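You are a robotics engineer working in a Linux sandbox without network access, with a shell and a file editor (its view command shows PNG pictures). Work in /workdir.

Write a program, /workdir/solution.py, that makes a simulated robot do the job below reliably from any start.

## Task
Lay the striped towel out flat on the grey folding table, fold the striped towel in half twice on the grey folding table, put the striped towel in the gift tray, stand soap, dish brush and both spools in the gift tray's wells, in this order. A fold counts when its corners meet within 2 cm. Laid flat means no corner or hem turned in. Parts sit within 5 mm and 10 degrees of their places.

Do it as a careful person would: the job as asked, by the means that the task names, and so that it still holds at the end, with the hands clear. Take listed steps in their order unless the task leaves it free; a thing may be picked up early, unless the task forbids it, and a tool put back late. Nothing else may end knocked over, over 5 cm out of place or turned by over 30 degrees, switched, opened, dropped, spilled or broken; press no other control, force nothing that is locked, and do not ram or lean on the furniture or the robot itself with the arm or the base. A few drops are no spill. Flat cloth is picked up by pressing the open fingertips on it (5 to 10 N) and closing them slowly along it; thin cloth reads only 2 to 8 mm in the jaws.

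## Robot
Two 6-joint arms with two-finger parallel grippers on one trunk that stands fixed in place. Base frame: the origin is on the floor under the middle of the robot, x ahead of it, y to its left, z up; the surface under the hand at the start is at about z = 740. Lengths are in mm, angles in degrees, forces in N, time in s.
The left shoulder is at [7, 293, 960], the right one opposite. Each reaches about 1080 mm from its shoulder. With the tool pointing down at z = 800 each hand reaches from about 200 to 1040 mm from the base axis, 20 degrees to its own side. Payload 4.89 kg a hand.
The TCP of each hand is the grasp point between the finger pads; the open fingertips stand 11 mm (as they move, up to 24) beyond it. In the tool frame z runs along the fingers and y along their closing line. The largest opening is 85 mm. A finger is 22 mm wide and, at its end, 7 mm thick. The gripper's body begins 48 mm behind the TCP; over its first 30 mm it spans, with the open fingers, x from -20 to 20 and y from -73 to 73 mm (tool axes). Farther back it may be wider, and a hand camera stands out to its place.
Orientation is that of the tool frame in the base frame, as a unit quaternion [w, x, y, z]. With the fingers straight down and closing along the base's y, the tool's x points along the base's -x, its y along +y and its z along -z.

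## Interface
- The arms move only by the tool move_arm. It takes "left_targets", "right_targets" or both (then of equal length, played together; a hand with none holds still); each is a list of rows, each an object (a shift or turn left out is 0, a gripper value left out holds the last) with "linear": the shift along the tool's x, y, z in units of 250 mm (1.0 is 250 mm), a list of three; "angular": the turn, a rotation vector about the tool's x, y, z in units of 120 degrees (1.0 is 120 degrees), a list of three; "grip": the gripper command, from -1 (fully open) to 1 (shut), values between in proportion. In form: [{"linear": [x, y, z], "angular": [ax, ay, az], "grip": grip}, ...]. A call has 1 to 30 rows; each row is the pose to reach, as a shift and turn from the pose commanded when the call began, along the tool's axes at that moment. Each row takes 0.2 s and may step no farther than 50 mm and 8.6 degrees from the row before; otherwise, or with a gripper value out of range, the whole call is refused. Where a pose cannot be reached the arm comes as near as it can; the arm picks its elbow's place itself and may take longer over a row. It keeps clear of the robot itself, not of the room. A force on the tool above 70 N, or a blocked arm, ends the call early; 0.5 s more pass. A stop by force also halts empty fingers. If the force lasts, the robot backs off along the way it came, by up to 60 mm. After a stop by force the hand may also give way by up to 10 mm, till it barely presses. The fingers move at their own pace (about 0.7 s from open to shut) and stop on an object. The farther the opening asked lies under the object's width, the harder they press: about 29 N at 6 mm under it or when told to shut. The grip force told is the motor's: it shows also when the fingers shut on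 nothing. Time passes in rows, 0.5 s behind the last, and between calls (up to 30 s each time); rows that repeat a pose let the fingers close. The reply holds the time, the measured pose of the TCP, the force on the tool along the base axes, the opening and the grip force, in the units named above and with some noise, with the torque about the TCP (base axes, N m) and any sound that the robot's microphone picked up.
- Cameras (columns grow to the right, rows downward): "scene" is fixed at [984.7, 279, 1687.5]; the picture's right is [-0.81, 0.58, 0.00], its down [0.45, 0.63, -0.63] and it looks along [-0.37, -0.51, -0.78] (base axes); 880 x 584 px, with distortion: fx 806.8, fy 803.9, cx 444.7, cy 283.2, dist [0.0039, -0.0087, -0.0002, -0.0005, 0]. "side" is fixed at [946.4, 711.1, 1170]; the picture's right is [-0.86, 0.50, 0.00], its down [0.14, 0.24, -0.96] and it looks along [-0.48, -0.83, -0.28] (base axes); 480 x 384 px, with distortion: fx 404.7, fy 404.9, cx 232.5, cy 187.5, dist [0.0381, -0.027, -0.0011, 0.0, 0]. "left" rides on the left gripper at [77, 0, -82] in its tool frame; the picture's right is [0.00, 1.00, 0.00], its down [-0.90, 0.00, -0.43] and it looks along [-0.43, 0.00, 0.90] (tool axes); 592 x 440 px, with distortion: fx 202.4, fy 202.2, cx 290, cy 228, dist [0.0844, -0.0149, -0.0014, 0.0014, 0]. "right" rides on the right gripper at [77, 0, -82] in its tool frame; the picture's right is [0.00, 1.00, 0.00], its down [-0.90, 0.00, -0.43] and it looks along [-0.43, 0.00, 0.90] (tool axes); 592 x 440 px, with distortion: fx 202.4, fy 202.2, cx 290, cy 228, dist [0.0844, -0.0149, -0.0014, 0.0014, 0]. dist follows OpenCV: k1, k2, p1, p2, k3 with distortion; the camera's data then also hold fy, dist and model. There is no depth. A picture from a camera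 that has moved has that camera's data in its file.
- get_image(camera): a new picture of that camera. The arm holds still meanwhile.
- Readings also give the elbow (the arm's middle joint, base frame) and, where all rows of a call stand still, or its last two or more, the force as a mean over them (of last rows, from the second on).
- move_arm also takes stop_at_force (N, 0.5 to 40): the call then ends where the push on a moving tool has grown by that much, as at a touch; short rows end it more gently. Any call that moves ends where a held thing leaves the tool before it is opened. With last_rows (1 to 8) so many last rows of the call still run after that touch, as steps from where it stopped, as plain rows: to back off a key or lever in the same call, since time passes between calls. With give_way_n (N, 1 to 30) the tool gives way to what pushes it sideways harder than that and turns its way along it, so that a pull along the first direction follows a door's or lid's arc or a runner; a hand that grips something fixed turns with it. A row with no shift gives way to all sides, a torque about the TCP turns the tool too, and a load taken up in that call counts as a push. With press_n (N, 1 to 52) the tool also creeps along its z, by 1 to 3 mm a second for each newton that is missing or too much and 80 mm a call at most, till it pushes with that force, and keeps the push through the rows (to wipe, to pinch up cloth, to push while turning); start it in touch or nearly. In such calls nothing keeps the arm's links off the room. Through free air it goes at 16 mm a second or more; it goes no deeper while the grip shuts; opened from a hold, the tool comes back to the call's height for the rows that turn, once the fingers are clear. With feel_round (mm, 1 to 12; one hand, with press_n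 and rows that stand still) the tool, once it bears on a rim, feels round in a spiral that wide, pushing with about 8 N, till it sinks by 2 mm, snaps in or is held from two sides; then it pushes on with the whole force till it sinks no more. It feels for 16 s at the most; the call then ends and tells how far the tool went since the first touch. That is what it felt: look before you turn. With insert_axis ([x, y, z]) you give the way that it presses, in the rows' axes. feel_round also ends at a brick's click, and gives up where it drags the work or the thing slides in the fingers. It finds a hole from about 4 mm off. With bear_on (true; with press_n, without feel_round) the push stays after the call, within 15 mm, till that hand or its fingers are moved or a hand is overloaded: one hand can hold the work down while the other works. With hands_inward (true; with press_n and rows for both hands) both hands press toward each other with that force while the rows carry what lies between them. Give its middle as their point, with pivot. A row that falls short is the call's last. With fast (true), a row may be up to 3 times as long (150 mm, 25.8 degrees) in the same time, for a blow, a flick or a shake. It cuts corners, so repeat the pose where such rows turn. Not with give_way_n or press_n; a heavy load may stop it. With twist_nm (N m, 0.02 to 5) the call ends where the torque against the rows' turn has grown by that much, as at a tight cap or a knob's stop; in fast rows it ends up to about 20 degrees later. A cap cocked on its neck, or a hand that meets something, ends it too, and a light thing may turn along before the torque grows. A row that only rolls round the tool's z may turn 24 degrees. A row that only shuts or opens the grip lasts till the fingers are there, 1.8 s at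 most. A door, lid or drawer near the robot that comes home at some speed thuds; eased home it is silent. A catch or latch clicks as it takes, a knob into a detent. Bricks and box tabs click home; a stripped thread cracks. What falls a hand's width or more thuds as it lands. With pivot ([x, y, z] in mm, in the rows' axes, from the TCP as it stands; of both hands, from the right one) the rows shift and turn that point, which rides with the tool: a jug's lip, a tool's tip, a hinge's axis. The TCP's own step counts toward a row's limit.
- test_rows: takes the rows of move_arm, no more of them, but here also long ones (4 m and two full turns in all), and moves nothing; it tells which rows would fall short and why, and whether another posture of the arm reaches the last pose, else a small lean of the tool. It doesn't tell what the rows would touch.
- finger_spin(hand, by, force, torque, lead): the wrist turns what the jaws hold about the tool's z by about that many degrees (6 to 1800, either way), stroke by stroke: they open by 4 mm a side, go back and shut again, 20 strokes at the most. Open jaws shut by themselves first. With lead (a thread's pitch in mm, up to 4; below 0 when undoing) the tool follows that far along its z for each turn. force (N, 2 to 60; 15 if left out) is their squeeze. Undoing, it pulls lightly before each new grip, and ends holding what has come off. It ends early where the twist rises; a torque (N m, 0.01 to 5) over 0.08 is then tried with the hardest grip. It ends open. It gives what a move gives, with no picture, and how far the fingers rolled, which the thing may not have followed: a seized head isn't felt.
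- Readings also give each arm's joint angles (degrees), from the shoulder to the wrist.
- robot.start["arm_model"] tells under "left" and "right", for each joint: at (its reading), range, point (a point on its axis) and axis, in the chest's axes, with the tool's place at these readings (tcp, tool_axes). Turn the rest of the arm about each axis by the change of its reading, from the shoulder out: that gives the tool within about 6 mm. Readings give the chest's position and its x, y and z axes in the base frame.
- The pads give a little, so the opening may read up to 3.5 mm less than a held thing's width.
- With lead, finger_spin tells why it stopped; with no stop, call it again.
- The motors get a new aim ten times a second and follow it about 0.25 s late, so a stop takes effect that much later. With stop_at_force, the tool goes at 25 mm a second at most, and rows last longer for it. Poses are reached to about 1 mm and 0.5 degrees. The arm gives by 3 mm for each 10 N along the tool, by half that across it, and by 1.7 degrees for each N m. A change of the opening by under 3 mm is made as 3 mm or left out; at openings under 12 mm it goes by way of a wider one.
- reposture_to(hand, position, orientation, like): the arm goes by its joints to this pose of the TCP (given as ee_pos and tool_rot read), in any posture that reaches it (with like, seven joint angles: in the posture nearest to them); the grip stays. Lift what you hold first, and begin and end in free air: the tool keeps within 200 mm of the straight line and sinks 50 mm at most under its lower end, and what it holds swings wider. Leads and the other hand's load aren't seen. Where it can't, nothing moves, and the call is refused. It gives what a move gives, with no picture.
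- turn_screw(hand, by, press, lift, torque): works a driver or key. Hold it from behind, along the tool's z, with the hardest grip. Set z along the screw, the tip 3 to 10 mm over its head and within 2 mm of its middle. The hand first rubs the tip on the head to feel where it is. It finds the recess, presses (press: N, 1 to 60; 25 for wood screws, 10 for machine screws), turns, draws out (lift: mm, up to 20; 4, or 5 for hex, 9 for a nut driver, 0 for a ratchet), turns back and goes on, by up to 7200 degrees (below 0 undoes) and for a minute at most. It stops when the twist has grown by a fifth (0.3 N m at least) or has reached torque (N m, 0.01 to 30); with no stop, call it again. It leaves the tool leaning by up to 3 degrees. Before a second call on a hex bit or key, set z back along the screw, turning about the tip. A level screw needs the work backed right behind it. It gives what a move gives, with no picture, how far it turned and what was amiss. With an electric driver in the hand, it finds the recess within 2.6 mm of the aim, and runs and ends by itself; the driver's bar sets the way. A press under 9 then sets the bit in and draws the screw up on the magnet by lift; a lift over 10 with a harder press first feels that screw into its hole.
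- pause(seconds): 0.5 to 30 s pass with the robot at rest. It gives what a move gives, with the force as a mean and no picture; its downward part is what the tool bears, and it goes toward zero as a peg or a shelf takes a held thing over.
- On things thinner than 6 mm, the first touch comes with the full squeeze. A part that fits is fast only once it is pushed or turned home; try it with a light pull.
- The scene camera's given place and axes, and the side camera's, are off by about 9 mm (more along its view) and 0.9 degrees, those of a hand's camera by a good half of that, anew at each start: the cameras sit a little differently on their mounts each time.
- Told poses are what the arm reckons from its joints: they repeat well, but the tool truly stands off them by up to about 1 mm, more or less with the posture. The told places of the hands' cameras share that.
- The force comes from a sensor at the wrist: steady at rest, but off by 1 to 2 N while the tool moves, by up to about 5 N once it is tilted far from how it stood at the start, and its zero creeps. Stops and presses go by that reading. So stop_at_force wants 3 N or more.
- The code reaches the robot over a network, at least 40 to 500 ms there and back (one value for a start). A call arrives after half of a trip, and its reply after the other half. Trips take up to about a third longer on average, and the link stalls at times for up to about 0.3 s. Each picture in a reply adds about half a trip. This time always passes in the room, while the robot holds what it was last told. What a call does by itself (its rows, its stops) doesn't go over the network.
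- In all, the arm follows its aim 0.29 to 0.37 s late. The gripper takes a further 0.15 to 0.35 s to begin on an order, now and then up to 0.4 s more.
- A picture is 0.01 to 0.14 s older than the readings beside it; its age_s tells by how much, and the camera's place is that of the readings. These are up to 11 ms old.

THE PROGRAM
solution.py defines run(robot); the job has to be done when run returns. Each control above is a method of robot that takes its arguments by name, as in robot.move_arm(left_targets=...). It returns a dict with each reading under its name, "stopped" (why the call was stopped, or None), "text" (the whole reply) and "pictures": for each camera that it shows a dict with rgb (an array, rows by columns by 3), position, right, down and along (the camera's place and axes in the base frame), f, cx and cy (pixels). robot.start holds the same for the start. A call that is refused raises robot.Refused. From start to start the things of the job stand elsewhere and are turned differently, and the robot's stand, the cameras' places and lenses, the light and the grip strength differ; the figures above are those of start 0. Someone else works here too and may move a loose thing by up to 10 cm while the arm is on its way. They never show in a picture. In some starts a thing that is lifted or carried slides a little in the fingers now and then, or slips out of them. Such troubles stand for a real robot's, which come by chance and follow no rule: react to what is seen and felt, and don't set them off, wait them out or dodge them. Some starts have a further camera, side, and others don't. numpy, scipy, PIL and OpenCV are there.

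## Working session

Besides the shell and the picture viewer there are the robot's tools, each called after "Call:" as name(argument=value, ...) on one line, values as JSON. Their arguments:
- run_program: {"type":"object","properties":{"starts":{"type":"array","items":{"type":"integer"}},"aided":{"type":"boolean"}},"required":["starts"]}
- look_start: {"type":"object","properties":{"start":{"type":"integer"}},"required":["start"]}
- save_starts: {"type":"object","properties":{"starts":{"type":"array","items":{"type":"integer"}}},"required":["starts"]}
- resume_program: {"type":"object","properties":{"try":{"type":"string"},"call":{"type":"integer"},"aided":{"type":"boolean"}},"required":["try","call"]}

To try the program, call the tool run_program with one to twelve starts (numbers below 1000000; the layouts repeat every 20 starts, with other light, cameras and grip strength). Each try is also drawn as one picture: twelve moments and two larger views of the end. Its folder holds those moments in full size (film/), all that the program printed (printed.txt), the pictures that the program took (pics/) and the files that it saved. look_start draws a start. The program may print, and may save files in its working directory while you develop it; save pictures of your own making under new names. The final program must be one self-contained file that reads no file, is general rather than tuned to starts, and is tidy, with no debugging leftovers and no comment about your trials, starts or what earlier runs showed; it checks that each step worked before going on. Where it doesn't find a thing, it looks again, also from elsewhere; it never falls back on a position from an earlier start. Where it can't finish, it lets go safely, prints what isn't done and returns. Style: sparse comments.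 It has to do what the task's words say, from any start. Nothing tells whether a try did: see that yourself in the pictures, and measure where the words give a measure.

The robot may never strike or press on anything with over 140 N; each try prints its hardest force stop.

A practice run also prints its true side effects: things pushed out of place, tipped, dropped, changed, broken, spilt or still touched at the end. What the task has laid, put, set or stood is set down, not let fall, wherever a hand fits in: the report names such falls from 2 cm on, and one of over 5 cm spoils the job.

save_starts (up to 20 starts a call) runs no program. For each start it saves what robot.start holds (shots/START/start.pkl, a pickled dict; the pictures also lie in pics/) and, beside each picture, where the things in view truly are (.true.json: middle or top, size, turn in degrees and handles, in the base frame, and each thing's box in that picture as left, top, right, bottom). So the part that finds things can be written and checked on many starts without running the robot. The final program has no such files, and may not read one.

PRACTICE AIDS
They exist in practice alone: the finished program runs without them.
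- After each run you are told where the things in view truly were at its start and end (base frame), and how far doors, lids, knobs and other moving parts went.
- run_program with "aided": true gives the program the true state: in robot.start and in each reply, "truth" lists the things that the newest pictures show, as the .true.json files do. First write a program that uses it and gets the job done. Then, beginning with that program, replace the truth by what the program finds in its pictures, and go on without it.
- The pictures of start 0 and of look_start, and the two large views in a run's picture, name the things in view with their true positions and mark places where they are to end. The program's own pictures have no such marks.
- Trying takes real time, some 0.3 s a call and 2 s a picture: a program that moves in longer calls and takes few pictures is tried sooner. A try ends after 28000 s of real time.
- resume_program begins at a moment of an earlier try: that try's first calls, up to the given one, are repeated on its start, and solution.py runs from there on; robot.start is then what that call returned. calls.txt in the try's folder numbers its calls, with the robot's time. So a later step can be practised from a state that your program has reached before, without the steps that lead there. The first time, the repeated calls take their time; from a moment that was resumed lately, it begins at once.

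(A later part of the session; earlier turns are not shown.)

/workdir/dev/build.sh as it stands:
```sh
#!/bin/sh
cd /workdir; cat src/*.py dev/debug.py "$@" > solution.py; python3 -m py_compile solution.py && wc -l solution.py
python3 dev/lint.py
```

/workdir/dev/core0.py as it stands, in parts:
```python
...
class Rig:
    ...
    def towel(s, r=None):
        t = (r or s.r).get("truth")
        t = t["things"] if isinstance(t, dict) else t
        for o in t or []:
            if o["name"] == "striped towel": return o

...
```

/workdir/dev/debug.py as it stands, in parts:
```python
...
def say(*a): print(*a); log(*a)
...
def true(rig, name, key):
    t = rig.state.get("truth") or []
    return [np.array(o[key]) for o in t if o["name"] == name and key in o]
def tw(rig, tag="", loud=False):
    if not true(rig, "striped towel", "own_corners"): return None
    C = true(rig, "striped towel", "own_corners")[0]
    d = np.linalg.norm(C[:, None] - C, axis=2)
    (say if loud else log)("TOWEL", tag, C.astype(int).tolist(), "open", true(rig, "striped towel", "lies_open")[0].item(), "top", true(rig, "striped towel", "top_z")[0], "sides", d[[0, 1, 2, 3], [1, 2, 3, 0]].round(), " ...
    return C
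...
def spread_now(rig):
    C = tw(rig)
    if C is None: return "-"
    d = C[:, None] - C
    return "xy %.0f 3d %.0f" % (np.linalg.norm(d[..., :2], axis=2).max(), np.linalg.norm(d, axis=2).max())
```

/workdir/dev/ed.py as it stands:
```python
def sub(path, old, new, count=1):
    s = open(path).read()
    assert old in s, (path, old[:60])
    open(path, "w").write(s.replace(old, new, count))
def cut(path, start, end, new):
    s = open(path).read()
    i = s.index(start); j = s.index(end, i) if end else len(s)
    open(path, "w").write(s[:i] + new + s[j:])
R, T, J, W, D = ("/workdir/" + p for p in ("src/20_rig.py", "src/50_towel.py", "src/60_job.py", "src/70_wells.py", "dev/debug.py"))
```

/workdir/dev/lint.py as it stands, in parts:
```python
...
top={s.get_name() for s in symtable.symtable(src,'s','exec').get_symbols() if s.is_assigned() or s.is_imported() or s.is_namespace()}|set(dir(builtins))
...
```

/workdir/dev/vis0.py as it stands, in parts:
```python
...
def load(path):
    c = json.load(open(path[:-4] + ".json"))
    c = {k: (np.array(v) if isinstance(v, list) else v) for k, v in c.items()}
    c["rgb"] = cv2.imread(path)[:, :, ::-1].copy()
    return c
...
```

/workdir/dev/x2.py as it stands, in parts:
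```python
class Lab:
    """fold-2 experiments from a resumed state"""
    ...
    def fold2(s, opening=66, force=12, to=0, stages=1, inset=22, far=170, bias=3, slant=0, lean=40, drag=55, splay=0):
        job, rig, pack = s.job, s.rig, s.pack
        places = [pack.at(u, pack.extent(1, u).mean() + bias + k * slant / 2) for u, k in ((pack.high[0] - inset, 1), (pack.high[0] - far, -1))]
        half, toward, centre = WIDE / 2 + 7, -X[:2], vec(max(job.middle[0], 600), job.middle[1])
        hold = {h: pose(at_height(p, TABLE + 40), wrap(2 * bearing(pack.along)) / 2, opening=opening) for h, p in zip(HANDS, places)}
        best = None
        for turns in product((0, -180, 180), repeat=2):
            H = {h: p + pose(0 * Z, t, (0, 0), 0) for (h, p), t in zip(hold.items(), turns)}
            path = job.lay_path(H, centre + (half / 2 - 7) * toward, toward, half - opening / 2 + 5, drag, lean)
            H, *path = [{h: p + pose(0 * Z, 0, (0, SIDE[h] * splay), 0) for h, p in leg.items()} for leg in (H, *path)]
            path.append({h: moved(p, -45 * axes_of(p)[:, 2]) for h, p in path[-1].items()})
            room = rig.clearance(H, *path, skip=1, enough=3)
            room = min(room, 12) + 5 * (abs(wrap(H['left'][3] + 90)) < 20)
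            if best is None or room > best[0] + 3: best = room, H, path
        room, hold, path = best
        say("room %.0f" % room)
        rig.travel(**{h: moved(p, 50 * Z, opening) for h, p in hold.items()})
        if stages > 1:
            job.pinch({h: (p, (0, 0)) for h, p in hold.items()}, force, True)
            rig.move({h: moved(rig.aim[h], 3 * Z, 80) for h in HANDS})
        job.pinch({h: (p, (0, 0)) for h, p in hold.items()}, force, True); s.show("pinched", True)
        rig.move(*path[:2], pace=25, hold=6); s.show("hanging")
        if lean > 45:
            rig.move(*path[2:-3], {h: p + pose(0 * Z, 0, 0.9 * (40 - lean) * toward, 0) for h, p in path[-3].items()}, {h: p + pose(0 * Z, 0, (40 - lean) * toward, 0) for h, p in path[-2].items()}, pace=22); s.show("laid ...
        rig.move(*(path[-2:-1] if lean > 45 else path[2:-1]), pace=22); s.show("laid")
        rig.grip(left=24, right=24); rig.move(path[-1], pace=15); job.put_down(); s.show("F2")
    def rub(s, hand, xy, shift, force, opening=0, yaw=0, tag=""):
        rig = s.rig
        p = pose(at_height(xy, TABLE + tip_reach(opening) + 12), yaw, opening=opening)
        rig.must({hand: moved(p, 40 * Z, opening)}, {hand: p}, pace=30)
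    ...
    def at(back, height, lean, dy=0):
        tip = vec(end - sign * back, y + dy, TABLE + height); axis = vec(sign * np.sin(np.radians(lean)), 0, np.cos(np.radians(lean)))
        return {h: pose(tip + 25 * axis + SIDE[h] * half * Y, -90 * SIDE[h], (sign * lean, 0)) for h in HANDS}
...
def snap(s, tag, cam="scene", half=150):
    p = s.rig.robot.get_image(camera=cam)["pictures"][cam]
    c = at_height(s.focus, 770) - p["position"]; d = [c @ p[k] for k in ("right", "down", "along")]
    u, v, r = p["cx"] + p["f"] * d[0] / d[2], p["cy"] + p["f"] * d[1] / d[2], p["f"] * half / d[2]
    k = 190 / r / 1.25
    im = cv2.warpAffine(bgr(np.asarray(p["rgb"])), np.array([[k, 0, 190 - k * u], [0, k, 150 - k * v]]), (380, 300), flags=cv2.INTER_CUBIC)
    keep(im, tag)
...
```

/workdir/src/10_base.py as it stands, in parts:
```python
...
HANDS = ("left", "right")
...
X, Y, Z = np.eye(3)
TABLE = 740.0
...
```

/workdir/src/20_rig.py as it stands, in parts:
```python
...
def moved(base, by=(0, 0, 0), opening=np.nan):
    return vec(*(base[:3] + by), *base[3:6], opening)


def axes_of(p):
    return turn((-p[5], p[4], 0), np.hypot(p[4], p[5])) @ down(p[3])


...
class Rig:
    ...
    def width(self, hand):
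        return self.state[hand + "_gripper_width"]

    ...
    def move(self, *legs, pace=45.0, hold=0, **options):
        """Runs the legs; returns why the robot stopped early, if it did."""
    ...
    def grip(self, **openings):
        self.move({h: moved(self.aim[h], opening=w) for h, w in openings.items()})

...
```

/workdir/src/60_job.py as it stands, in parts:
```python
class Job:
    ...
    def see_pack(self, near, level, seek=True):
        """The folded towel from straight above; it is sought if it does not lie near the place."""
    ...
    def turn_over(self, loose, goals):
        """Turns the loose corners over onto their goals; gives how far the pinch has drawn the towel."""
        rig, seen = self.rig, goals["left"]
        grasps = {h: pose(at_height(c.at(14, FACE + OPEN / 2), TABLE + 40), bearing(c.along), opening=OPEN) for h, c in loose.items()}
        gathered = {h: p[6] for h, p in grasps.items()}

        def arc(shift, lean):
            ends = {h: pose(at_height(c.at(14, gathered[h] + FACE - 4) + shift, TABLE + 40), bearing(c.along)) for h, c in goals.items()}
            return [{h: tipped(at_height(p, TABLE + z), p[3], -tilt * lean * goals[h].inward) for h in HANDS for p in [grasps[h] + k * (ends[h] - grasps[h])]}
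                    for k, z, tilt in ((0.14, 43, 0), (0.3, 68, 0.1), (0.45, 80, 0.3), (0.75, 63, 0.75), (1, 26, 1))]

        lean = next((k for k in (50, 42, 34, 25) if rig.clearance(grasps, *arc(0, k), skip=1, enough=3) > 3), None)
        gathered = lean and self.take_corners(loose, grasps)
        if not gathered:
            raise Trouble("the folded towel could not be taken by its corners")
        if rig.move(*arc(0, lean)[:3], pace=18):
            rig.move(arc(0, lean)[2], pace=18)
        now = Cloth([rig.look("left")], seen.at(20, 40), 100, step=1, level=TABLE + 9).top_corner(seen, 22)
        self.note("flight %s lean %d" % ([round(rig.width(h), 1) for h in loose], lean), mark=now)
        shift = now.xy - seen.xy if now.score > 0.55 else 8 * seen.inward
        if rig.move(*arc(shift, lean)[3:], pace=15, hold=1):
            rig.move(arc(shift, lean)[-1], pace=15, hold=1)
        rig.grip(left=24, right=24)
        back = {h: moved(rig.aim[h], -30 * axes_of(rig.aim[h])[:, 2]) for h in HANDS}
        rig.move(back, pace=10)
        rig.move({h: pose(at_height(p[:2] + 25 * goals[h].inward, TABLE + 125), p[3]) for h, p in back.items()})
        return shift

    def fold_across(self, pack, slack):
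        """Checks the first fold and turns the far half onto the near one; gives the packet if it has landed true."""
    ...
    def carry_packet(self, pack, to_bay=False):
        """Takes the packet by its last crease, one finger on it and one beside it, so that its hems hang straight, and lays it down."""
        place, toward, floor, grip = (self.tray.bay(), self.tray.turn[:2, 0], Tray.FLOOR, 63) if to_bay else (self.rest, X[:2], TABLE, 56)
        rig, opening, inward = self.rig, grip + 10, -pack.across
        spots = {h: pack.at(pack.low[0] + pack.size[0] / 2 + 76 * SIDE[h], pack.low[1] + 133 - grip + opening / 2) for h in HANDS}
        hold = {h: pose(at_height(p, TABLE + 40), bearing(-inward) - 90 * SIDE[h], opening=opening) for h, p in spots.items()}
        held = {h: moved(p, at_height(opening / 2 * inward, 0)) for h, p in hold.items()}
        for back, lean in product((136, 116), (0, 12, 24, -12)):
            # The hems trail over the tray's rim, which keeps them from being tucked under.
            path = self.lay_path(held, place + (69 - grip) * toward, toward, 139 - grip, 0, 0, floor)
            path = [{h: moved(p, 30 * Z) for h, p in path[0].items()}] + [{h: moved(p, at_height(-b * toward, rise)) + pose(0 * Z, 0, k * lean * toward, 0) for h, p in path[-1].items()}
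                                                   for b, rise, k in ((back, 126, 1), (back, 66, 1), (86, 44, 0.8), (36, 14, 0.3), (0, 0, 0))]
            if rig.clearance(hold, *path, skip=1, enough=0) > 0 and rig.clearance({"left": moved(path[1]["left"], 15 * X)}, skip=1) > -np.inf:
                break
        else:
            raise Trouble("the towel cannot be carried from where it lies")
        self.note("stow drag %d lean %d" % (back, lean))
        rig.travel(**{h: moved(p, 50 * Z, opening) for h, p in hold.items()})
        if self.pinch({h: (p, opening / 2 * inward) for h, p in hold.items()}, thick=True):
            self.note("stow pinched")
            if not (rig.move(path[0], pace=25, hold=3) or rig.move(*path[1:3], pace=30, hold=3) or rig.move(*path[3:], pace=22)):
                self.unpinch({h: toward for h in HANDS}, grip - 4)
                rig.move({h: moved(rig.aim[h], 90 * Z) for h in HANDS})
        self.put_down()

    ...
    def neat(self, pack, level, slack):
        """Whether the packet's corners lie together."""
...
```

```bash
cd /workdir && for f in e20 e21 e23 e24; do echo "## $f"; cut -c1-190 dev/$f.py | head -48; done; grep -n "def " src_bak_072/60_job.py | cut -c1-120 | tail -14
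```

```text
## e20
def run(robot):
    lab = Lab(robot); job = lab.job; lab.focus = lab.pack.middle - (50, 0); job.drags = (25, 5)
    pack = job.fold_across(lab.pack); lab.show("F2"); say("ok", bool(pack), "%.0f" % lab.rig.state["clock"]); lab.top("F2")
    pack = pack or job.see_pack(lab.focus, TABLE + 10); say("CALLS see calls.txt", lab.rig.state["clock"], "crease", pack.crease())
    job.stow(pack); lab.show("stowed"); lab.focus = job.tray.bay(); lab.top("bay", hand="right")
    say("real %.0f" % (time.time() - lab.t0))
## e21
def jaws(lab, tag, hand="left", k=2.6):
    rig = lab.rig; v = rig.look(hand); uv = v.project(rig.at(hand) + rig.axes(hand) @ vec(11, 0, 24))
    keep(cv2.warpAffine(bgr(v.rgb), np.array([[k, 0, 190 - k * uv[0]], [0, k, 150 - k * uv[1]]]), (380, 300), flags=cv2.INTER_CUBIC), tag)
def trial(lab, c, face, w, lean, inset, force):
    job, rig = lab.job, lab.rig
    c = job.top_corner(c, TABLE + 5, 25)
    p = pose(at_height(c.at(inset, face + w / 2), TABLE + 40), bearing(c.along), -lean * c.inward, w)
    rig.travel(TABLE + 80, right=moved(p, 25 * Z, w))
    job.pinch({"right": (p, (0, 0))}, force, True); w1 = rig.width("right"); low = rig.aim["right"].copy()
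    r = rig.move({"right": moved(low, at_height(25 * c.inward, 70))}, pace=18, hold=2); tag = "f%d w%d l%.1f i%d %dN: %.1f %.1f" % (face, w, lean, inset, force, w1, rig.width("right")); say(
    rig.move({"right": moved(low, at_height(-10 * c.inward, 10))}, pace=18); rig.move({"right": moved(low, at_height(-24 * c.inward, 8), 40)}); rig.move({"right": moved(rig.aim["right"], 60 
V = [(-4, 44, 2.5, 12, 8), (3, 42, 0, 14, 8), (-4, 34, 3, 12, 8), (3, 32, 0, 19, 6)]
def run(robot):
    lab = Lab(robot); k = variant(4)
    a, b = V[k], V[(k + 1) % 4]
    trial(lab, lab.pack.corner(0, 1), *a); trial(lab, lab.pack.corner(0, 0), *b); trial(lab, lab.pack.corner(0, 1), *a); trial(lab, lab.pack.corner(0, 0), *b)
    say("real %.0f" % (time.time() - lab.t0))
## e23
def run(robot):
    lab = Lab(robot); job = lab.job; lab.focus = lab.pack.middle - (50, 0)
    pack = job.fold_across(lab.pack, 13); lab.show("F2"); say("ok", bool(pack), "%.0f" % lab.rig.state["clock"]); lab.top("F2")
    pack = pack or job.see_pack(lab.focus, TABLE + 10); job.check_tray()
    job.stow(pack); lab.show("stowed"); say(job.stowed(13)); lab.focus = job.tray.bay(); lab.top("bay", hand="right")
    say("real %.0f" % (time.time() - lab.t0))
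## e24
def run(robot):
    s = Lab(robot); job, rig, pack = s.job, s.rig, s.pack
    v = variant(4); job.FIRST = (40, 48, 34, 56)[v]
    fl = job.note
    def note(tag, *a, **k):
        fl(tag, *a, **k)
        if tag.startswith(("pinched", "flight", "turned", "stow pinched")): s.show(tag[:24], tag.startswith(("pinched", "flight")))
    job.note = note
    goals, loose = ({h: job.top_corner(pack.corner(int(h == "left"), far), TABLE + 7, 20) for h in HANDS} for far in (0, 1))
    seen = goals["left"]; s.show("F1")
    shift = job.turn_over(loose, goals, seen)
    s.focus = seen.at(98, 70); s.top("turned"); s.show("F2")
    for k in range(2):
        pack = job.see_pack(seen.at(98, 66), TABLE + 8)
        job.carry_packet(pack, pack.at(pack.low[0] / 2 + pack.high[0] / 2, pack.low[1] + 66), pack.across, TABLE)
        s.top("hung"); s.show("rehung")
366:    def lay_path(hold, end, toward, hang, drag, lean, floor=TABLE):
376:    def fold_long(self, ring, opening=38):
398:    def pat(self, corner):
409:    def top_corner(self, guess, level, reach=30):
417:    def take_corners(self, corners, grasps):
444:    def turn_over(self, loose, goals, seen):
449:        def arc(shift, lean):
472:    def fold_across(self, pack, slack):
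507:    def is_packet(pack):
510:    def stow(self, pack, grip=63):
537:    def put_down(self):
548:    def stowed(self, slack):
559:    def place_towel(self, attempt):
576:    def note(self, *a, **k):
```

```bash
cd /workdir && sed -n 398,505p src_bak_072/60_job.py | grep -v "self.note" | cut -c1-200
```

```text
    def pat(self, corner):
        """Wipes and presses down a corner that has curled up from being pinched."""
        rig, yaw = self.rig, wrap(2 * bearing(corner.along) + 180) / 2
        over, low, on = (pose(at_height(corner.at(15, v), TABLE + tip_reach(14) + z), yaw, opening=14) for v, z in ((42, 40), (34, 18), (7, 13)))
        hand = next((h for h in HANDS if rig.clearance({h: on, HANDS[h == "left"]: rig.HOME[HANDS[h == "left"]]}, skip=1) > 5), None)
        if hand:
            rig.travel(TABLE + 65, **{hand: over})
            rig.must({hand: low}, {hand: on}, pace=8)
            rig.move({hand: on}, hold=6, press_n=10)
            rig.move({hand: moved(rig.aim[hand], 60 * Z)})

    def top_corner(self, guess, level, reach=30):
        view = self.rig.look_at(at_height(guess.at(10, 10), level), [(h, 165, 0, (lean, 0)) for lean in (0, -20, 20) for h in HANDS])
        if not view:
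            raise Trouble("a corner of the towel is out of sight")
        corner = Cloth([view], guess.at(20, 40), 100, self.off_table, 1, level).top_corner(guess, reach)
        return corner

    def take_corners(self, corners, grasps):
        """Pinches the upper layer's corner with the left hand, and both layers at the first crease with the right one."""
        rig, leans = self.rig, {h: 0.0 for h in corners}
        rig.travel(TABLE + 90, **{**rig.HOME, **{h: moved(p, 35 * Z, p[6]) for h, p in grasps.items()}})
        # A hand leans until both fingertips bear, as the layers under them may differ.
        for step in (6, 3, 1.5, 0):
            grasps = {h: pose(at_height(c.at(12, 2.5 + w / 2 - 0.42 * leans[h]), TABLE + 40), grasps[h][3], -leans[h] * c.inward, w)
                      for h, c in corners.items() for w in [grasps[h][6]]}
            shares = {h: r @ corners[h].inward / (grasps[h][6] / 2 + 3.5) for h, r in self.touch(grasps, 6, True).items()}
            if not step or abs(shares["left"]) < 0.75:
                break
            leans["left"] += step * (1 if shares["left"] > 0 else -0.5)
            rig.move({h: moved(rig.aim[h], 14 * Z) for h in corners})
        slides = {h: (grasps[h][6] - 23) / 2 * c.inward for h, c in corners.items()}
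        self.gather(slides, 6)
        for force in (8, 11):
            if "right" in corners and rig.width("left") > 0.8 and rig.width("right") < 2.8:
                rig.move({"right": moved(rig.aim["right"], 4 * Z)}, {"right": moved(rig.aim["right"], 12 * Z, 44)}, hold=3)
                self.pinch({"right": (moved(grasps["right"], opening=44), 2 * slides["right"])}, force, thick=True)
        if min(map(rig.width, corners)) > 0.8:
            return True
        rig.move({h: moved(rig.aim[h], 8 * Z) for h in corners})
        self.put_down()

    def turn_over(self, loose, goals, seen):
        """Turns loose corners over onto their goals; gives how far the pinch has drawn the towel, told by the corner `seen`."""
        rig, openings, beyond = self.rig, {"left": 23, "right": 40}, {"left": 21, "right": 31}
        grasps = {h: pose(at_height(c.at(12, 2.5 + openings[h] / 2), TABLE + 40), bearing(c.along), opening=openings[h]) for h, c in loose.items()}

        def arc(shift, lean):
            ends = {h: pose(at_height(goals[h].at(12, beyond[h]) + shift, TABLE + 40), bearing(goals[h].along)) for h in loose}
            height = min(100, 0.42 * max(length(ends[h][:2] - p[:2]) for h, p in grasps.items()))
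            return [{h: tipped(at_height(p, TABLE + z), p[3], -tilt * lean * goals[h].inward) for h in loose for p in [grasps[h] + k * (ends[h] - grasps[h])]}
                    for k, z, tilt in ((0.14, 45, 0), (0.3, 0.85 * height, 0.1), (0.45, height, 0.3), (0.75, 15 + 0.6 * height, 0.75), (1, 26, 1))]

        lean = next((k for k in (50, 42, 34) if rig.clearance({**rig.HOME, **grasps}, *arc(0, k), skip=1, enough=3) > 3), None)
        if not lean:
            raise Trouble("the towel cannot be folded where it lies")
        if not self.take_corners(loose, grasps):
            return None
        rig.must(*arc(0, lean)[:3], pace=18)
        now = Cloth([rig.look("left")], seen.at(20, 40), 100, step=1, level=TABLE + 9).top_corner(seen, 20)
        shift = (now.xy - seen.xy) * (now.score > 0.55 and (len(loose) > 1 or length(now.xy - seen.xy) > 6))
        rig.move(*arc(shift, lean)[3:], pace=15, hold=1)
        rig.grip(**{h: 24 for h in loose})
        back = {h: moved(rig.aim[h], -30 * axes_of(rig.aim[h])[:, 2]) for h in loose}
        rig.move(back, pace=10)
        rig.move({h: pose(at_height(p[:2] + 25 * goals[h].inward, TABLE + 125), p[3]) for h, p in back.items()})
        return shift

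    def fold_across(self, pack, slack):
        """Checks the first fold and turns the far half onto the near one, layer by layer; gives the packet if its corners meet."""
        goals, loose = ({h: self.top_corner(pack.corner(int(h == "left"), far), TABLE + 7, 20) for h in HANDS} for far in (0, 1))
        seen, far = goals["left"], loose["left"]
        excess = [2 * length(c["left"].xy - c["right"].xy) + 4 - LONG for c in (goals, loose)]
        under = [vec(e if c.overhang[0] < 3 else -c.overhang[0], d.overhang[1] - c.overhang[1]) for e, c, d in zip(excess, (seen, far), (far, seen))]
        if min(seen.score, far.score) < 0.7 or length(under[0]) > slack or length(under[1]) > slack + 3 or abs(length(seen.xy - far.xy) - WIDE) > 12:
            return None
        laid = [vec(0, 0), seen.at(*under[0] * 0.8) - seen.xy]
        for _ in range(5):
            aim = (np.min(laid, axis=0) + np.max(laid, axis=0)) / 2
            shift = self.turn_over(loose, {h: c.shifted(aim) for h, c in goals.items()}, seen)
            if shift is None:
                before, seen = seen, self.top_corner(seen, TABLE + 9, 20)
                goals = {h: c.shifted(seen.xy - before.xy) for h, c in goals.items()}
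                loose = {h: self.top_corner(c, TABLE + 5, 20) for h, c in loose.items()}
                continue
            guess = Corner(goals["left"].xy + shift + aim, seen.along, seen.inward)
            self.pat(self.top_corner(guess, TABLE + 12, 20))
            seen = self.top_corner(guess, TABLE + 11)
            laid.append(seen.xy - goals["left"].xy - shift)
            goals = {"left": seen.shifted(-laid[-1])}
            pack = self.see_pack(seen.at(98, 90), TABLE + 8, seek=False)
            found = [c for c in (pack.cloth.corners() if pack else ()) if c.score > 0.8 and c.hem == far.hem and c.along @ far.along > 0
                     and c.inward @ seen.inward < 0.2 and length(c.xy - seen.xy) > 60]
            if not found:
                laid.append(seen.at(*-seen.overhang) - goals["left"].xy)
                spread = max(length(a - b) for a in laid for b in laid)
                return pack if seen.score > 0.78 and spread < slack and self.is_packet(pack) else None
            loose = {"left": self.top_corner(found[0], TABLE + 5, 10)}
```

```bash
cd /workdir && head -c 1500 dev/f4.py; echo; python3 dev/f4.py 072 2>&1 | cut -c1-200 | head -70
```

```text
import re,sys,glob,numpy as np
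for d in sorted(sum([glob.glob('/workdir/runs/%s_*'%r) for r in sys.argv[1:]],[])):
    L=open(d+'/log.txt').read().split('\n'); o=None; prev=None
    for i,l in enumerate(L):
        m=re.match(r'TOWEL (\d+s )?(.*?) (\[\[\d+, -?\d+, \d+\].*?\]\]) open',l)
        if not m: continue
        tag,C=m[2],np.array(eval(m[3])); D=np.linalg.norm(C[:,None]-C,axis=2)
        s=np.sort(D[np.triu_indices(4,1)])
        if s[1]<35 and s[2]>225 and C[:,2].max()<765:
            k=np.argsort(C[:,0]); n,f=[sorted(p,key=lambda i:-C[i,2]) for p in (k[:2],k[2:])]; o=n+f[::-1]; F1=C[o]; done=False
        elif o and s[-1]<90 and C[:,2].min()<745 and not done:
            done=True
            print(d[-11:],tag[:8],'F1',(F1[1]-F1[0])[:2],(F1[2]-F1[3])[:2],'F2',str((C[o]-np.r_[C[o[0],:2],740]).tolist()).replace(' ',''))

072_start82 turned F1 [ 2 -2] [11 -1] F2 [[0,0,3],[2,-1,2],[61,-32,22],[-6,-8,11]]
072_start83 turned F1 [8 6] [ -4 -10] F2 [[0,0,4],[8,6,1],[34,4,21],[11,8,15]]
072_start90 turned F1 [4 2] [14  0] F2 [[0,0,1],[4,2,2],[16,3,18],[0,1,13]]
072_start91 turned F1 [4 3] [ 9 -4] F2 [[0,0,2],[4,2,1],[13,9,17],[4,3,9]]
072_start91 turned F1 [ 12 -20] [2 7] F2 [[0,0,3],[12,-20,1],[12,2,29],[50,0,12]]
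```

```bash
cd /workdir && cat > /tmp/edit.py <<'EOF'
exec(open('/workdir/dev/ed.py').read())
sub(J, '''((0.14, 43, 0), (0.3, 68, 0.1), (0.45, 80, 0.3), (0.75, 63, 0.75), (1, 26, 1))''', '''((0.16, 40, 0), (0.3, 60, 0.1), (0.45, 72, 0.3), (0.75, 56, 0.75), (1, 26, 1))''')
sub(J, '''c.at(14, gathered[h] + FACE - 4)''', '''c.at(12, gathered[h] + FACE - 2)''')
sub(J, '''c.at(14, FACE + OPEN / 2)''', '''c.at(12, FACE + OPEN / 2)''')
sub(J, '''        rig.grip(left=24, right=24)
        back = {h: moved(rig.aim[h], -30 * axes_of(rig.aim[h])[:, 2]) for h in HANDS}
        rig.move(back, pace=10)
''', '''        self.note("landed")
        # The hands rise as they open, so that the lower fingers do not bear on the towel.
        rig.move({h: moved(p, 10 * axes_of(p)[:, 1] * np.sign(axes_of(p)[2, 1]), 24) for h, p in rig.aim.items()}, hold=3)
        self.note("opened")
        back = {h: moved(rig.aim[h], -36 * axes_of(rig.aim[h])[:, 2]) for h in HANDS}
        rig.move(back, pace=10)
        self.note("withdrawn")
''')
sub(J, '''(self.rest, X[:2], TABLE, 56)''', '''(self.rest, X[:2], TABLE, GRIP)''')
sub(D, '''"top", true(rig, "striped towel", "top_z")[0], "sides"''', '''"top", true(rig, "striped towel", "top_z")[0], "mid", true(rig, "striped towel", "centre")[0], "sides"''')
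EOF
python3 /tmp/edit.py; python3 - <<'EOF'
import json
t=json.load(open('/workdir/shots/0/pics/000_scene.true.json'))
print([x for x in t['things'] if 'towel' in x['name']])
EOF
cat dev/x2.py > dev/e27.py; cat >> dev/e27.py <<'EOF'
def run(robot):
    s = Lab(robot); job, rig, pack = s.job, s.rig, s.pack; fl = job.note; s.focus = pack.middle - (50, 0)
    def note(tag, *a, **k):
        fl(tag, *a, **k)
        if tag.startswith(("fold1", "pinched", "flight", "landed", "opened", "withdrawn", "turned", "judge", "stow pinched")):
            C = tw(rig)[s.order]; say(tag[:70], C[0, :2].round(), (C[1:] - np.r_[C[0, :2], 740]).round().astype(int).tolist(), "mid %.1f" % (true(rig, "striped towel", "centre")[0][0] - C[0, 0]), [rig.width(h) for h in HANDS])
        if tag.startswith(("landed", "withdrawn", "stow pinched")): s.snap(tag, half=110)
    job.note = note
    pack = job.fold_across(pack, 13); s.top("turned")
    job.carry_packet(pack)
    say(job.neat(job.see_pack(job.rest, TABLE + 10), TABLE + 12, 13), spread_now(rig))
FACE, OPEN, GRIP = 2.5, 54, 50
EOF
sh dev/build.sh dev/e27.py
```

```text
[{'name': 'striped towel', 'centre': [558.0, -14.0, 760.0], 'corners': [[452.0, -63.0, 741.0], [518.0, -115.0, 761.0], [636.0, 9.0, 778.0], [548.0, 107.0, 753.0]], 'top_z': 803.0, 'own_corners': [[542.0, 93.0, 741.0], [626.0, -5.0, 741.0], [462.0, -39.0, 741.0], [627.0, 32.0, 744.0]], 'lies_open': 0.19, 'box': [545, 368, 662, 516]}]
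1835 solution.py
```

Call:
resume_program(try="044_start51", call=98, aided=true)

```text
start 51: the program ran to its end; ended at 269 s after 44 calls; force stops 0; side effects: none; picture: runs/079_start51/film.png
truly, at the start (base frame, mm): striped towel middle [518.0, 6.0, 762.0], its own corners [[488.0, 132.0, 741.0], [568.0, 45.0, 741.0], [446.0, -28.0, 750.0], [547.0, 80.0, 774.0]], 25% lying open; grey folding table top [688.0, 103.0, 740.0], turned -90.0 degrees; gift tray top [508.0, -262.0, 745.0], turned -90.0 degrees; round soap middle [736.0, -474.0, 757.0], turned -164.0 degrees; dish brush middle [517.0, -532.0, 771.0], turned -169.0 degrees; yarn spool middle [383.0, -456.0, 765.0], turned 178.0 degrees; yarn spool middle [502.0, -453.0, 765.0], turned -135.0 degrees; gift tray middle [542.0, -262.0, 752.0], turned -90.0 degrees
truly, at the end (base frame, mm): striped towel middle [587.0, 127.0, 747.0], its own corners [[525.0, 219.0, 746.0], [510.0, 209.0, 744.0], [548.0, 225.0, 752.0], [523.0, 220.0, 752.0]], 24% lying open; grey folding table top [688.0, 103.0, 740.0], turned -90.0 degrees; gift tray top [508.0, -262.0, 745.0], turned -90.0 degrees; round soap middle [736.0, -474.0, 757.0], turned -164.0 degrees; dish brush middle [517.0, -532.0, 771.0], turned -169.0 degrees; yarn spool middle [383.0, -456.0, 765.0], turned 178.0 degrees; yarn spool middle [502.0, -453.0, 765.0], turned -135.0 degrees; gift tray middle [542.0, -262.0, 752.0], turned -90.0 degrees; yellow baby jumper middle [878.0, 479.0, 765.0], its own corners (two of the hem, then the upper outer ends) [[837.0, 550.0, 742.0], [944.0, 368.0, 745.0], [929.0, 508.0, 744.0], [921.0, 507.0, 741.0]], the middle of its top edge [915.0, 535.0, 755.0], 21% lying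 open; folded baby jumper middle [524.0, 655.0, 802.0], turned -90.0 degrees
fold1 size [195. 266.] excess [3. 3.] under [[3.0, 2.0], [3.0, -2.0]] [426. 232.] [[5, 0, 3], [271, -4, 1], [266, -3, 9]] mid 134.0 [85.2, 85.2]
pinched [4.3, 9.6] [436. 234.] [[1, -3, 2], [222, -3, 1], [214, -3, 1]] mid 126.0 [4.3, 9.6]
flight [4.0, 3.7] lean 50 [436. 230.] [[1, -3, 2], [154, -3, 59], [146, 1, 69]] mid 104.0 [4.0, 3.7]
landed [436. 230.] [[0, -3, 2], [75, -1, 24], [61, 4, 27]] mid 71.0 [4.0, 3.7]
opened [436. 230.] [[0, -3, 2], [84, -6, 21], [78, -8, 36]] mid 72.0 [23.9, 23.6]
withdrawn [435. 230.] [[1, -3, 2], [75, 0, 13], [56, 3, 19]] mid 71.0 [23.9, 23.6]
turned landing [[[13.0, 0.64], [-1.0, 0.9]], [196.0, 127.0]] [435. 230.] [[1, -3, 2], [75, 0, 13], [56, 3, 19]] mid 71.0 [23.9, 84.9]
stow pinched [430. 231.] [[-3, -5, 2], [80, -2, 13], [52, 2, 19]] mid 62.0 [5.9, 6.8]
judge 0.66 size [201.3 131. ] overhang [-1.3 11.1] [525. 219.] [[-15, -10, 4], [23, 6, 12], [-2, 1, 12]] mid 62.0 [85.2, 85.2]
False xy 41 3d 42
```

View /workdir/runs/079_start51/snaps.png

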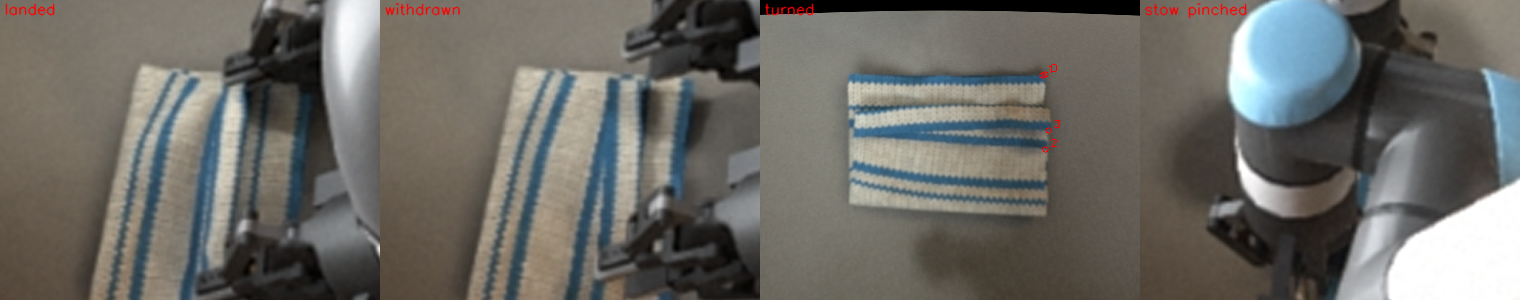

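```bash
cd /workdir; tail -32 runs/079_start51/log.txt | grep -v "look\|TOWEL" | cut -c1-200
```

```text
turned landing [[[13.0, 0.64], [-1.0, 0.9]], [196.0, 127.0]] [435. 230.] [[1, -3, 2], [75, 0, 13], [56, 3, 19]] mid 71.0 [23.9, 84.9]
  [232.9|3.0s] {} None l p[545.3 134.5 939.1] y0 l[0. 0.] f[-0.2  0.2 -0.3] w85.2 r p[ 399.5 -329.5 1016.3] y0 l[0. 0.] f[ 0.4 -0.6  0.1] w84.9
  [238.8|4.2s] {} None l p[551.4 207.3 830.5] y-94 l[0. 0.] f[ 0.2 -0.3  0.2] w60.5 r p[539.6  54.1 829.3] y86 l[0. 0.] f[ 0.2  0.  -0.3] w59.5
  [240.2|1.5s] {'pace': 30, 'hold': True} None l p[551.3 206.  773.9] y-94 l[0. 0.] f[ 0.  -0.2  0.1] w60.5 r p[541.3  54.8 775.3] y86 l[0. 0.] f[ 0.1 -0.2  0.1] w59.5
  [242.6|6.8s] {'hold': 7, 'press_n': 8} None l p[551.7 206.8 762.3] y-94 l[ 0. -0.] f[-0.5 -0.2  7.6] w60.8 r p[540.   55.6 762. ] y86 l[-0. -0.] f[-0.3 -1.9  7.3] w60.5
  [246.1|19.2s] {'press_n': 8} None l p[522.9 208.1 767.9] y-94 l[-0. -0.] f[-0.2 -1.7 11.7] w5.9 r p[510.8  58.3 767.4] y86 l[-1. -1.] f[ 0.3 -0.3 13.4] w6.8
stow pinched [430. 231.] [[-3, -5, 2], [80, -2, 13], [52, 2, 19]] mid 62.0 [5.9, 6.8]
  [249.1|14.9s] {'pace': 25, 'hold': 3} None l p[520.5 210.1 916.9] y-94 l[0. 0.] f[-0.2 -1.1 -0.1] w5.6 r p[510.3  58.3 914.8] y86 l[0. 0.] f[ 0.2  0.7 -0.6] w5.9
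  [251.4|12.1s] {'pace': 30, 'hold': 3} None l p[472.8 201.2 841.4] y-90 l[0. 0.] f[ 0.1 -1.4  0.2] w5.6 r p[472.7  48.6 841.7] y90 l[0. 0.] f[-0.2  1.4  0.1] w5.9
  [253.8|12.1s] {'pace': 22} None l p[609.1 200.2 774.7] y-90 l[0. 0.] f[-0.7 -1.5  0.6] w5.6 r p[609.2  48.  774.9] y90 l[0. 0.] f[-0.1  0.9  0.2] w5.9
  [255.8|8.9s] {'hold': 5, 'press_n': 6} None l p[609.  200.4 771. ] y-90 l[-0.  0.] f[ 0.5 -1.2  2. ] w5.6 r p[609.8  49.  767.8] y90 l[ 0. -0.] f[-0.1  0.9  5.9] w5.9
  [257.4|6.3s] {'press_n': 6} None l p[631.8 201.1 767.4] y-90 l[0. 0.] f[-0.8 -0.2  0.5] w45.9 r p[631.3  49.1 764.6] y90 l[0. 0.] f[-1.7 -0.2  5.1] w46.5
  [258.6|2.8s] {} None l p[631.7 201.1 856.9] y-90 l[0. 0.] f[-0.3 -0.3 -0.4] w45.9 r p[631.   48.9 852.9] y90 l[0. 0.] f[ 0.1 -0.3  0.1] w45.9
  [260.3|1.0s] {} None l p[631.7 201.1 855.6] y-90 l[0. 0.] f[ 0.2 -0.1  0. ] w49.9 r p[632.2  49.  853.3] y90 l[0. 0.] f[ 0.1 -0.6 -0.1] w49.9
  [261.4|1.3s] {} None l p[631.5 201.  869.8] y-90 l[0. 0.] f[-0.5 -0.3 -0.2] w49.9 r p[630.8  49.  869.7] y90 l[0. 0.] f[ 0.5 -0.4 -0.1] w49.9
  [264.8|2.4s] {} None l p[ 399.5  418.7 1020. ] y0 l[0. 0.] f[ 0.2 -0.4 -0.3] w49.9 r p[624.4 124.7 954.3] y0 l[0. 0.] f[ 0.2 -0.8 -0.1] w85.2
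  [268.6|2.4s] {} None l p[575.9 219.3 831.4] y0 l[0. 0.] f[-0.2 -0.2 -0.1] w85.2 r p[ 401.4 -330.6 1019.4] y0 l[0. 0.] f[ 0.2 -0.1  0.1] w85.2
   MARK 0 0.66 oh [-1, 11] [(0, [1, -7], 6), (1, [-14, -17], 4), (2, [24, -1], 12), (3, [-1, -6], 12)]
judge 0.66 size [201.3 131. ] overhang [-1.3 11.1] [525. 219.] [[-15, -10, 4], [23, 6, 12], [-2, 1, 12]] mid 62.0 [85.2, 85.2]
False xy 41 3d 42
```

```bash
cd /workdir && for s in 216 218 219 215; do echo $s; grep -h "TOWEL" runs/078_start$s/log.txt | grep -E "smooth|edges|flap|flatten" | sed -E 's/\[\[[0-9]+, .*open [0-9.]+//; s/TOWEL //; s/whole \[0, 1, 2, 3\]//; s/\.( |\])/\1/g; s/  */ /g' | cut -c1-130 | tail -n +4 | head -$((s==216?34:22)); done
```

```text
216
113s smooth [-6 2 2 1 3 6] top 749.0 sides [398 260 385 261] diag [473 468]
127s smooth [-5 -2 1 -1 1 -1] top 749.0 sides [397 263 393 263] diag [479 470]
134s edges [-2 -3 -2 -0 -0 -0 -0 -0 2] [-5 -4 -5 -5] top 749.0 sides [397 263 393 263] diag [479 470]
319s flatten 0 1.00 top 755.0 sides [372 256 386 257] diag [445 470]
325s smooth [ 6 5 0 6 3 -1] whole [0, 1, 2] top 755.0 sides [372 256 386 257] diag [445 470]
325s flap 3 [10.3 21 ] top 755.0 sides [372 256 386 257] diag [445 470]
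342s smooth [ 1 27 3 -1 22 56] top 755.0 sides [324 265 391 261] diag [437 448]
357s smooth [ 3 8 2 -1 7 12] top 754.0 sides [366 264 389 261] diag [452 467]
371s smooth [ 4 9 3 -1 8 12] top 754.0 sides [366 264 388 262] diag [452 467]
412s flatten 1 1.00 top 754.0 sides [362 264 393 263] diag [450 470]
419s smooth [-1 7 3 -2 8 19] top 754.0 sides [362 264 393 263] diag [450 470]
435s smooth [ 2 8 4 -2 7 12] top 753.0 sides [365 263 390 262] diag [450 469]
450s smooth [ 4 9 4 -1 7 11] top 753.0 sides [367 263 389 262] diag [451 469]
487s flatten 2 0.99 top 755.0 sides [360 264 378 262] diag [436 470]
494s smooth [14 5 2 -3 21 18] top 755.0 sides [360 264 378 262] diag [436 470]
509s smooth [ 9 20 1 -1 0 19] top 755.0 sides [361 263 385 264] diag [458 455]
525s smooth [ 1 -1 -1 -4 8 17] top 755.0 sides [361 266 392 266] diag [447 474]
539s smooth [ 2 0 0 -4 6 12] top 755.0 sides [365 266 391 265] diag [450 473]
553s smooth [ 3 -1 -1 -4 6 11] top 754.0 sides [365 266 390 266] diag [449 475]
594s flatten 3 1.00 top 754.0 sides [357 263 393 264] diag [449 467]
600s smooth [-0 9 1 -3 9 22] top 754.0 sides [357 263 393 264] diag [449 467]
614s smooth [ 2 4 0 -1 9 11] top 754.0 sides [366 263 391 263] diag [449 472]
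629s smooth [ 2 4 1 -1 9 10] top 754.0 sides [367 263 391 263] diag [450 472]
666s flatten 4 1.00 top 755.0 sides [352 263 389 260] diag [442 464]
672s smooth [ 3 11 3 -2 14 25] top 755.0 sides [352 263 389 260] diag [442 464]
686s smooth [ 4 9 3 -2 8 13] top 755.0 sides [364 265 389 261] diag [450 468]
699s smooth [ 5 6 2 -2 10 12] top 755.0 sides [365 264 387 263] diag [448 470]
733s flatten 5 0.81 top 772.0 sides [369 181 305 185] diag [399 364]
218
168s smooth [10 7 1 -1 -2 -3] top 752.0 sides [377 263 392 264] diag [467 466]
188s smooth [-3 4 0 -2 -7 -3] top 747.0 sides [392 263 392 266] diag [476 470]
201s edges [-0 1 -1 -2 -2 -2 -2 -3 -2] [-5 -6 -6 -5] top 747.0 sides [392 263 392 266] diag [476 470]
397s flatten 0 0.47 top 776.0 sides [ 47 238 269 252] diag [282 229]
475s flatten 1 0.88 top 764.0 sides [376 177 333 258] diag [369 451]
484s smooth [17 4 5 6 16 -0] whole [0, 1, 3] top 764.0 sides [376 177 333 258] diag [369 451]
484s flap 2 [ 60.8 -26.1] top 764.0 sides [376 177 333 258] diag [369 451]
540s flatten 2 0.93 top 760.0 sides [361 256 335 258] diag [405 458]
549s smooth [30 46 0 10 8 28] top 760.0 sides [361 256 335 258] diag [405 458]
569s smooth [ 8 16 1 13 33 44] top 760.0 sides [386 253 320 262] diag [437 434]
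589s smooth [17 17 2 9 22 22] top 761.0 sides [377 256 338 260] diag [436 444]
609s smooth [-0 20 -3 1 -6 22] top 762.0 sides [394 262 336 265] diag [427 470]
628s smooth [ 0 21 -2 0 -7 21] top 761.0 sides [393 263 337 263] diag [425 472]
676s flatten 3 0.80 top 770.0 sides [391 168 293 181] diag [402 359]
722s flatten 4 1.02 top 750.0 sides [393 264 388 262] diag [472 470]
730s smooth [ 3 5 -0 -2 -5 -1] top 750.0 sides [393 264 388 262] diag [472 470]
748s smooth [-3 -5 -3 -2 -4 0] top 749.0 sides [392 265 393 266] diag [472 476]
761s edges [ 3 3 -0 -0 1 -0 1 1 3] [-6 -4 -4 -3] top 749.0 sides [392 265 393 266] diag [472 476]
219
149s smooth [-2 8 1 16 1 1] top 758.0 sides [393 261 389 246] diag [469 463]
166s smooth [ 0 4 1 -8 -5 2] top 750.0 sides [391 261 390 267] diag [476 467]
180s smooth [-2 -5 -2 -8 -6 -3] top 747.0 sides [394 263 396 267] diag [476 475]
188s edges [-1 -2 -1 -2 -3 -2 -2 -2 1] [-4 -5 -6 -6] top 747.0 sides [394 263 396 267] diag [476 475]
366s flatten 0 0.17 top 778.0 sides [20 99 74 20] diag [94 33]
430s flatten 1 0.30 top 768.0 sides [ 52 189 12 228] diag [237 181]
499s flatten 2 0.49 top 765.0 sides [316 243 327 133] diag [449 189]
565s flatten 3 0.91 top 768.0 sides [380 249 314 246] diag [411 438]
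572s smooth [12 4 13 -0 25 14] whole [0, 1, 3] top 768.0 sides [380 249 314 246] diag [411 438]
572s flap 2 [ 24.3 -28.3] top 768.0 sides [380 249 314 246] diag [411 438]
612s flatten 4 0.93 top 761.0 sides [334 250 383 257] diag [423 453]
618s smooth [29 29 5 10 11 9] top 761.0 sides [334 250 383 257] diag [423 453]
632s smooth [37 18 9 11 43 26] top 765.0 sides [329 248 367 252] diag [434 422]
647s smooth [24 18 0 -1 -2 2] top 761.0 sides [338 262 389 260] diag [429 464]
662s smooth [23 20 -1 -0 -2 3] top 760.0 sides [337 263 388 260] diag [427 465]
215
139s smooth [ 2 15 -3 19 -5 0] whole [0, 2, 3] top 765.0 sides [388 264 390 220] diag [459 457]
139s flap 1 [-17.6 -7.2] top 765.0 sides [388 264 390 220] diag [459 457]
157s smooth [23 27 -2 18 6 5] top 754.0 sides [372 262 384 245] diag [466 445]
173s smooth [ 0 -7 -5 -1 -2 -4] top 747.0 sides [394 265 393 263] diag [472 477]
180s edges [ 4 2 1 -1 -2 -2 -2 -2 0] [-5 -5 -5 -8] top 747.0 sides [394 265 393 263] diag [472 477]
431s flatten 0 1.00 top 765.0 sides [369 255 387 257] diag [472 439]
437s smooth [ 4 3 0 4 1 -3] whole [0, 1, 2] top 765.0 sides [369 255 387 257] diag [472 439]
437s flap 3 [11.6 17.9] top 765.0 sides [369 255 387 257] diag [472 439]
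456s smooth [ 1 13 1 1 3 17] top 760.0 sides [376 259 389 260] diag [462 462]
473s smooth [ 2 9 3 -1 -4 -1] top 753.0 sides [389 259 389 263] diag [466 472]
488s smooth [-4 -6 -3 -2 -0 0] top 753.0 sides [390 266 395 263] diag [478 468]
493s edges [-28 -30 -30 -31 -32 -33 -32 -32 -30] [-4 -4 -4 -5] top 753.0 sides [390 266 395 263] diag [478 468]
535s flatten 1 1.01 top 751.0 sides [390 260 392 263] diag [476 465]
543s smooth [-1 -0 2 -1 2 2] top 751.0 sides [390 260 392 263] diag [476 465]
548s edges [-0 -0 1 -0 -0 -0 -1 -0 -2] [ -6 -2 -5 -10] top 751.0 sides [390 260 392 263] diag [476 465]
```

```bash
cd /workdir && python3 - <<'EOF'
import cv2,glob,numpy as np
f=sorted(glob.glob('runs/078_start212/note*.png')); ims=[cv2.imread(x) for x in f]
print(len(ims))
ims=[cv2.resize(i,(360,260)) for i in ims][2:18]
ims+= [0*ims[0]]*(-len(ims)%4)
cv2.imwrite('/tmp/m.png',np.vstack([np.hstack(ims[i:i+4]) for i in range(0,len(ims),4)]))
EOF
grep -h "TOWEL" runs/078_start212/log.txt | grep -E "flatten|pair|span" | sed -E 's/TOWEL //; s/ open.*sides/ /; s/\.( |\])/\1/g; s/  */ /g; s/, /,/g; s/diag.*//' | cut -c1-170 | sed -n 3,22p
```

```text
17
103s flatten 1 0.55 [[449,234,743],[445,-65,759],[431,-119,741],[688,176,745]] [299 59 391 246] 
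113s pair [446.2 271.4] [440.5 -64.3] side 1 under 0 [[452,216,765],[456,-29,742],[436,-84,755],[688,176,746]] [246 60 362 240] 
117s span 243 [[583,200,1045],[595,-52,1011],[676,-68,819],[628,164,803]] [255 209 237 249] 
139s flatten 2 0.88 [[456,199,745],[461,-86,742],[707,-92,741],[717,220,745]] [285 246 312 262] 
150s pair [707.1 -91.1] [724.4 256 ] side -1 under 0 [[459,200,745],[461,-85,742],[712,-58,746],[717,200,754]] [285 252 258 258] 
154s span 243 [[538,169,806],[587,-90,808],[595,-44,993],[589,200,1033]] [264 191 247 235] 
174s flatten 3 0.88 [[472,169,743],[467,-106,742],[721,-109,752],[723,218,746]] [275 254 327 256] 
184s pair [ 466.2 -106.8] [458.7 224.3] side 1 under 0 [[472,167,747],[466,-75,744],[718,-114,748],[720,217,744]] [242 255 331 253] 
188s span 228 [[580,191,1026],[578,-45,993],[611,-89,801],[635,184,810]] [238 200 274 223] 
211s flatten 4 0.89 [[458,197,744],[454,-92,743],[719,-88,747],[718,230,744]] [289 265 318 262] 
222s pair [720.2 -86.4] [722.5 259.8] side -1 under 1 [[459,198,744],[462,-92,743],[718,-53,749],[716,205,754]] [290 259 258 257] 
226s span 244 [[542,175,806],[590,-95,802],[594,-49,992],[592,201,1032]] [274 196 253 233] 
242s flatten 5 0.71 [[632,188,742],[647,-87,741],[456,-84,753],[448,190,773]] [275 191 275 187] 
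252s pair [648.6 -86 ] [643.4 242.9] side -1 under 0 [[632,183,740],[642,-50,750],[479,-87,752],[457,191,773]] [233 167 280 178] 
256s span 241 [[624,201,963],[583,-56,996],[564,-98,802],[539,225,773]] [262 199 325 210] 
277s flatten 6 0.84 [[685,192,744],[723,-98,741],[504,-154,741],[452,176,741]] [292 226 334 234] 
287s pair [ 501.4 -151.1] [447.3 200.1] side 1 under 0 [[685,192,743],[722,-98,741],[495,-120,744],[457,144,740]] [292 228 267 233] 
291s span 256 [[611,255,795],[606,-92,809],[575,-66,996],[574,179,975]] [347 191 246 199] 
311s flatten 7 0.87 [[652,232,745],[682,-94,741],[442,-119,741],[468,261,752]] [327 241 381 186] 
333s pair [ 444.4 -116.9] [464.5 264.9] side 1 under 1 [[650,232,747],[681,-94,741],[448,-85,741],[465,233,742]] [328 233 318 185] 
```

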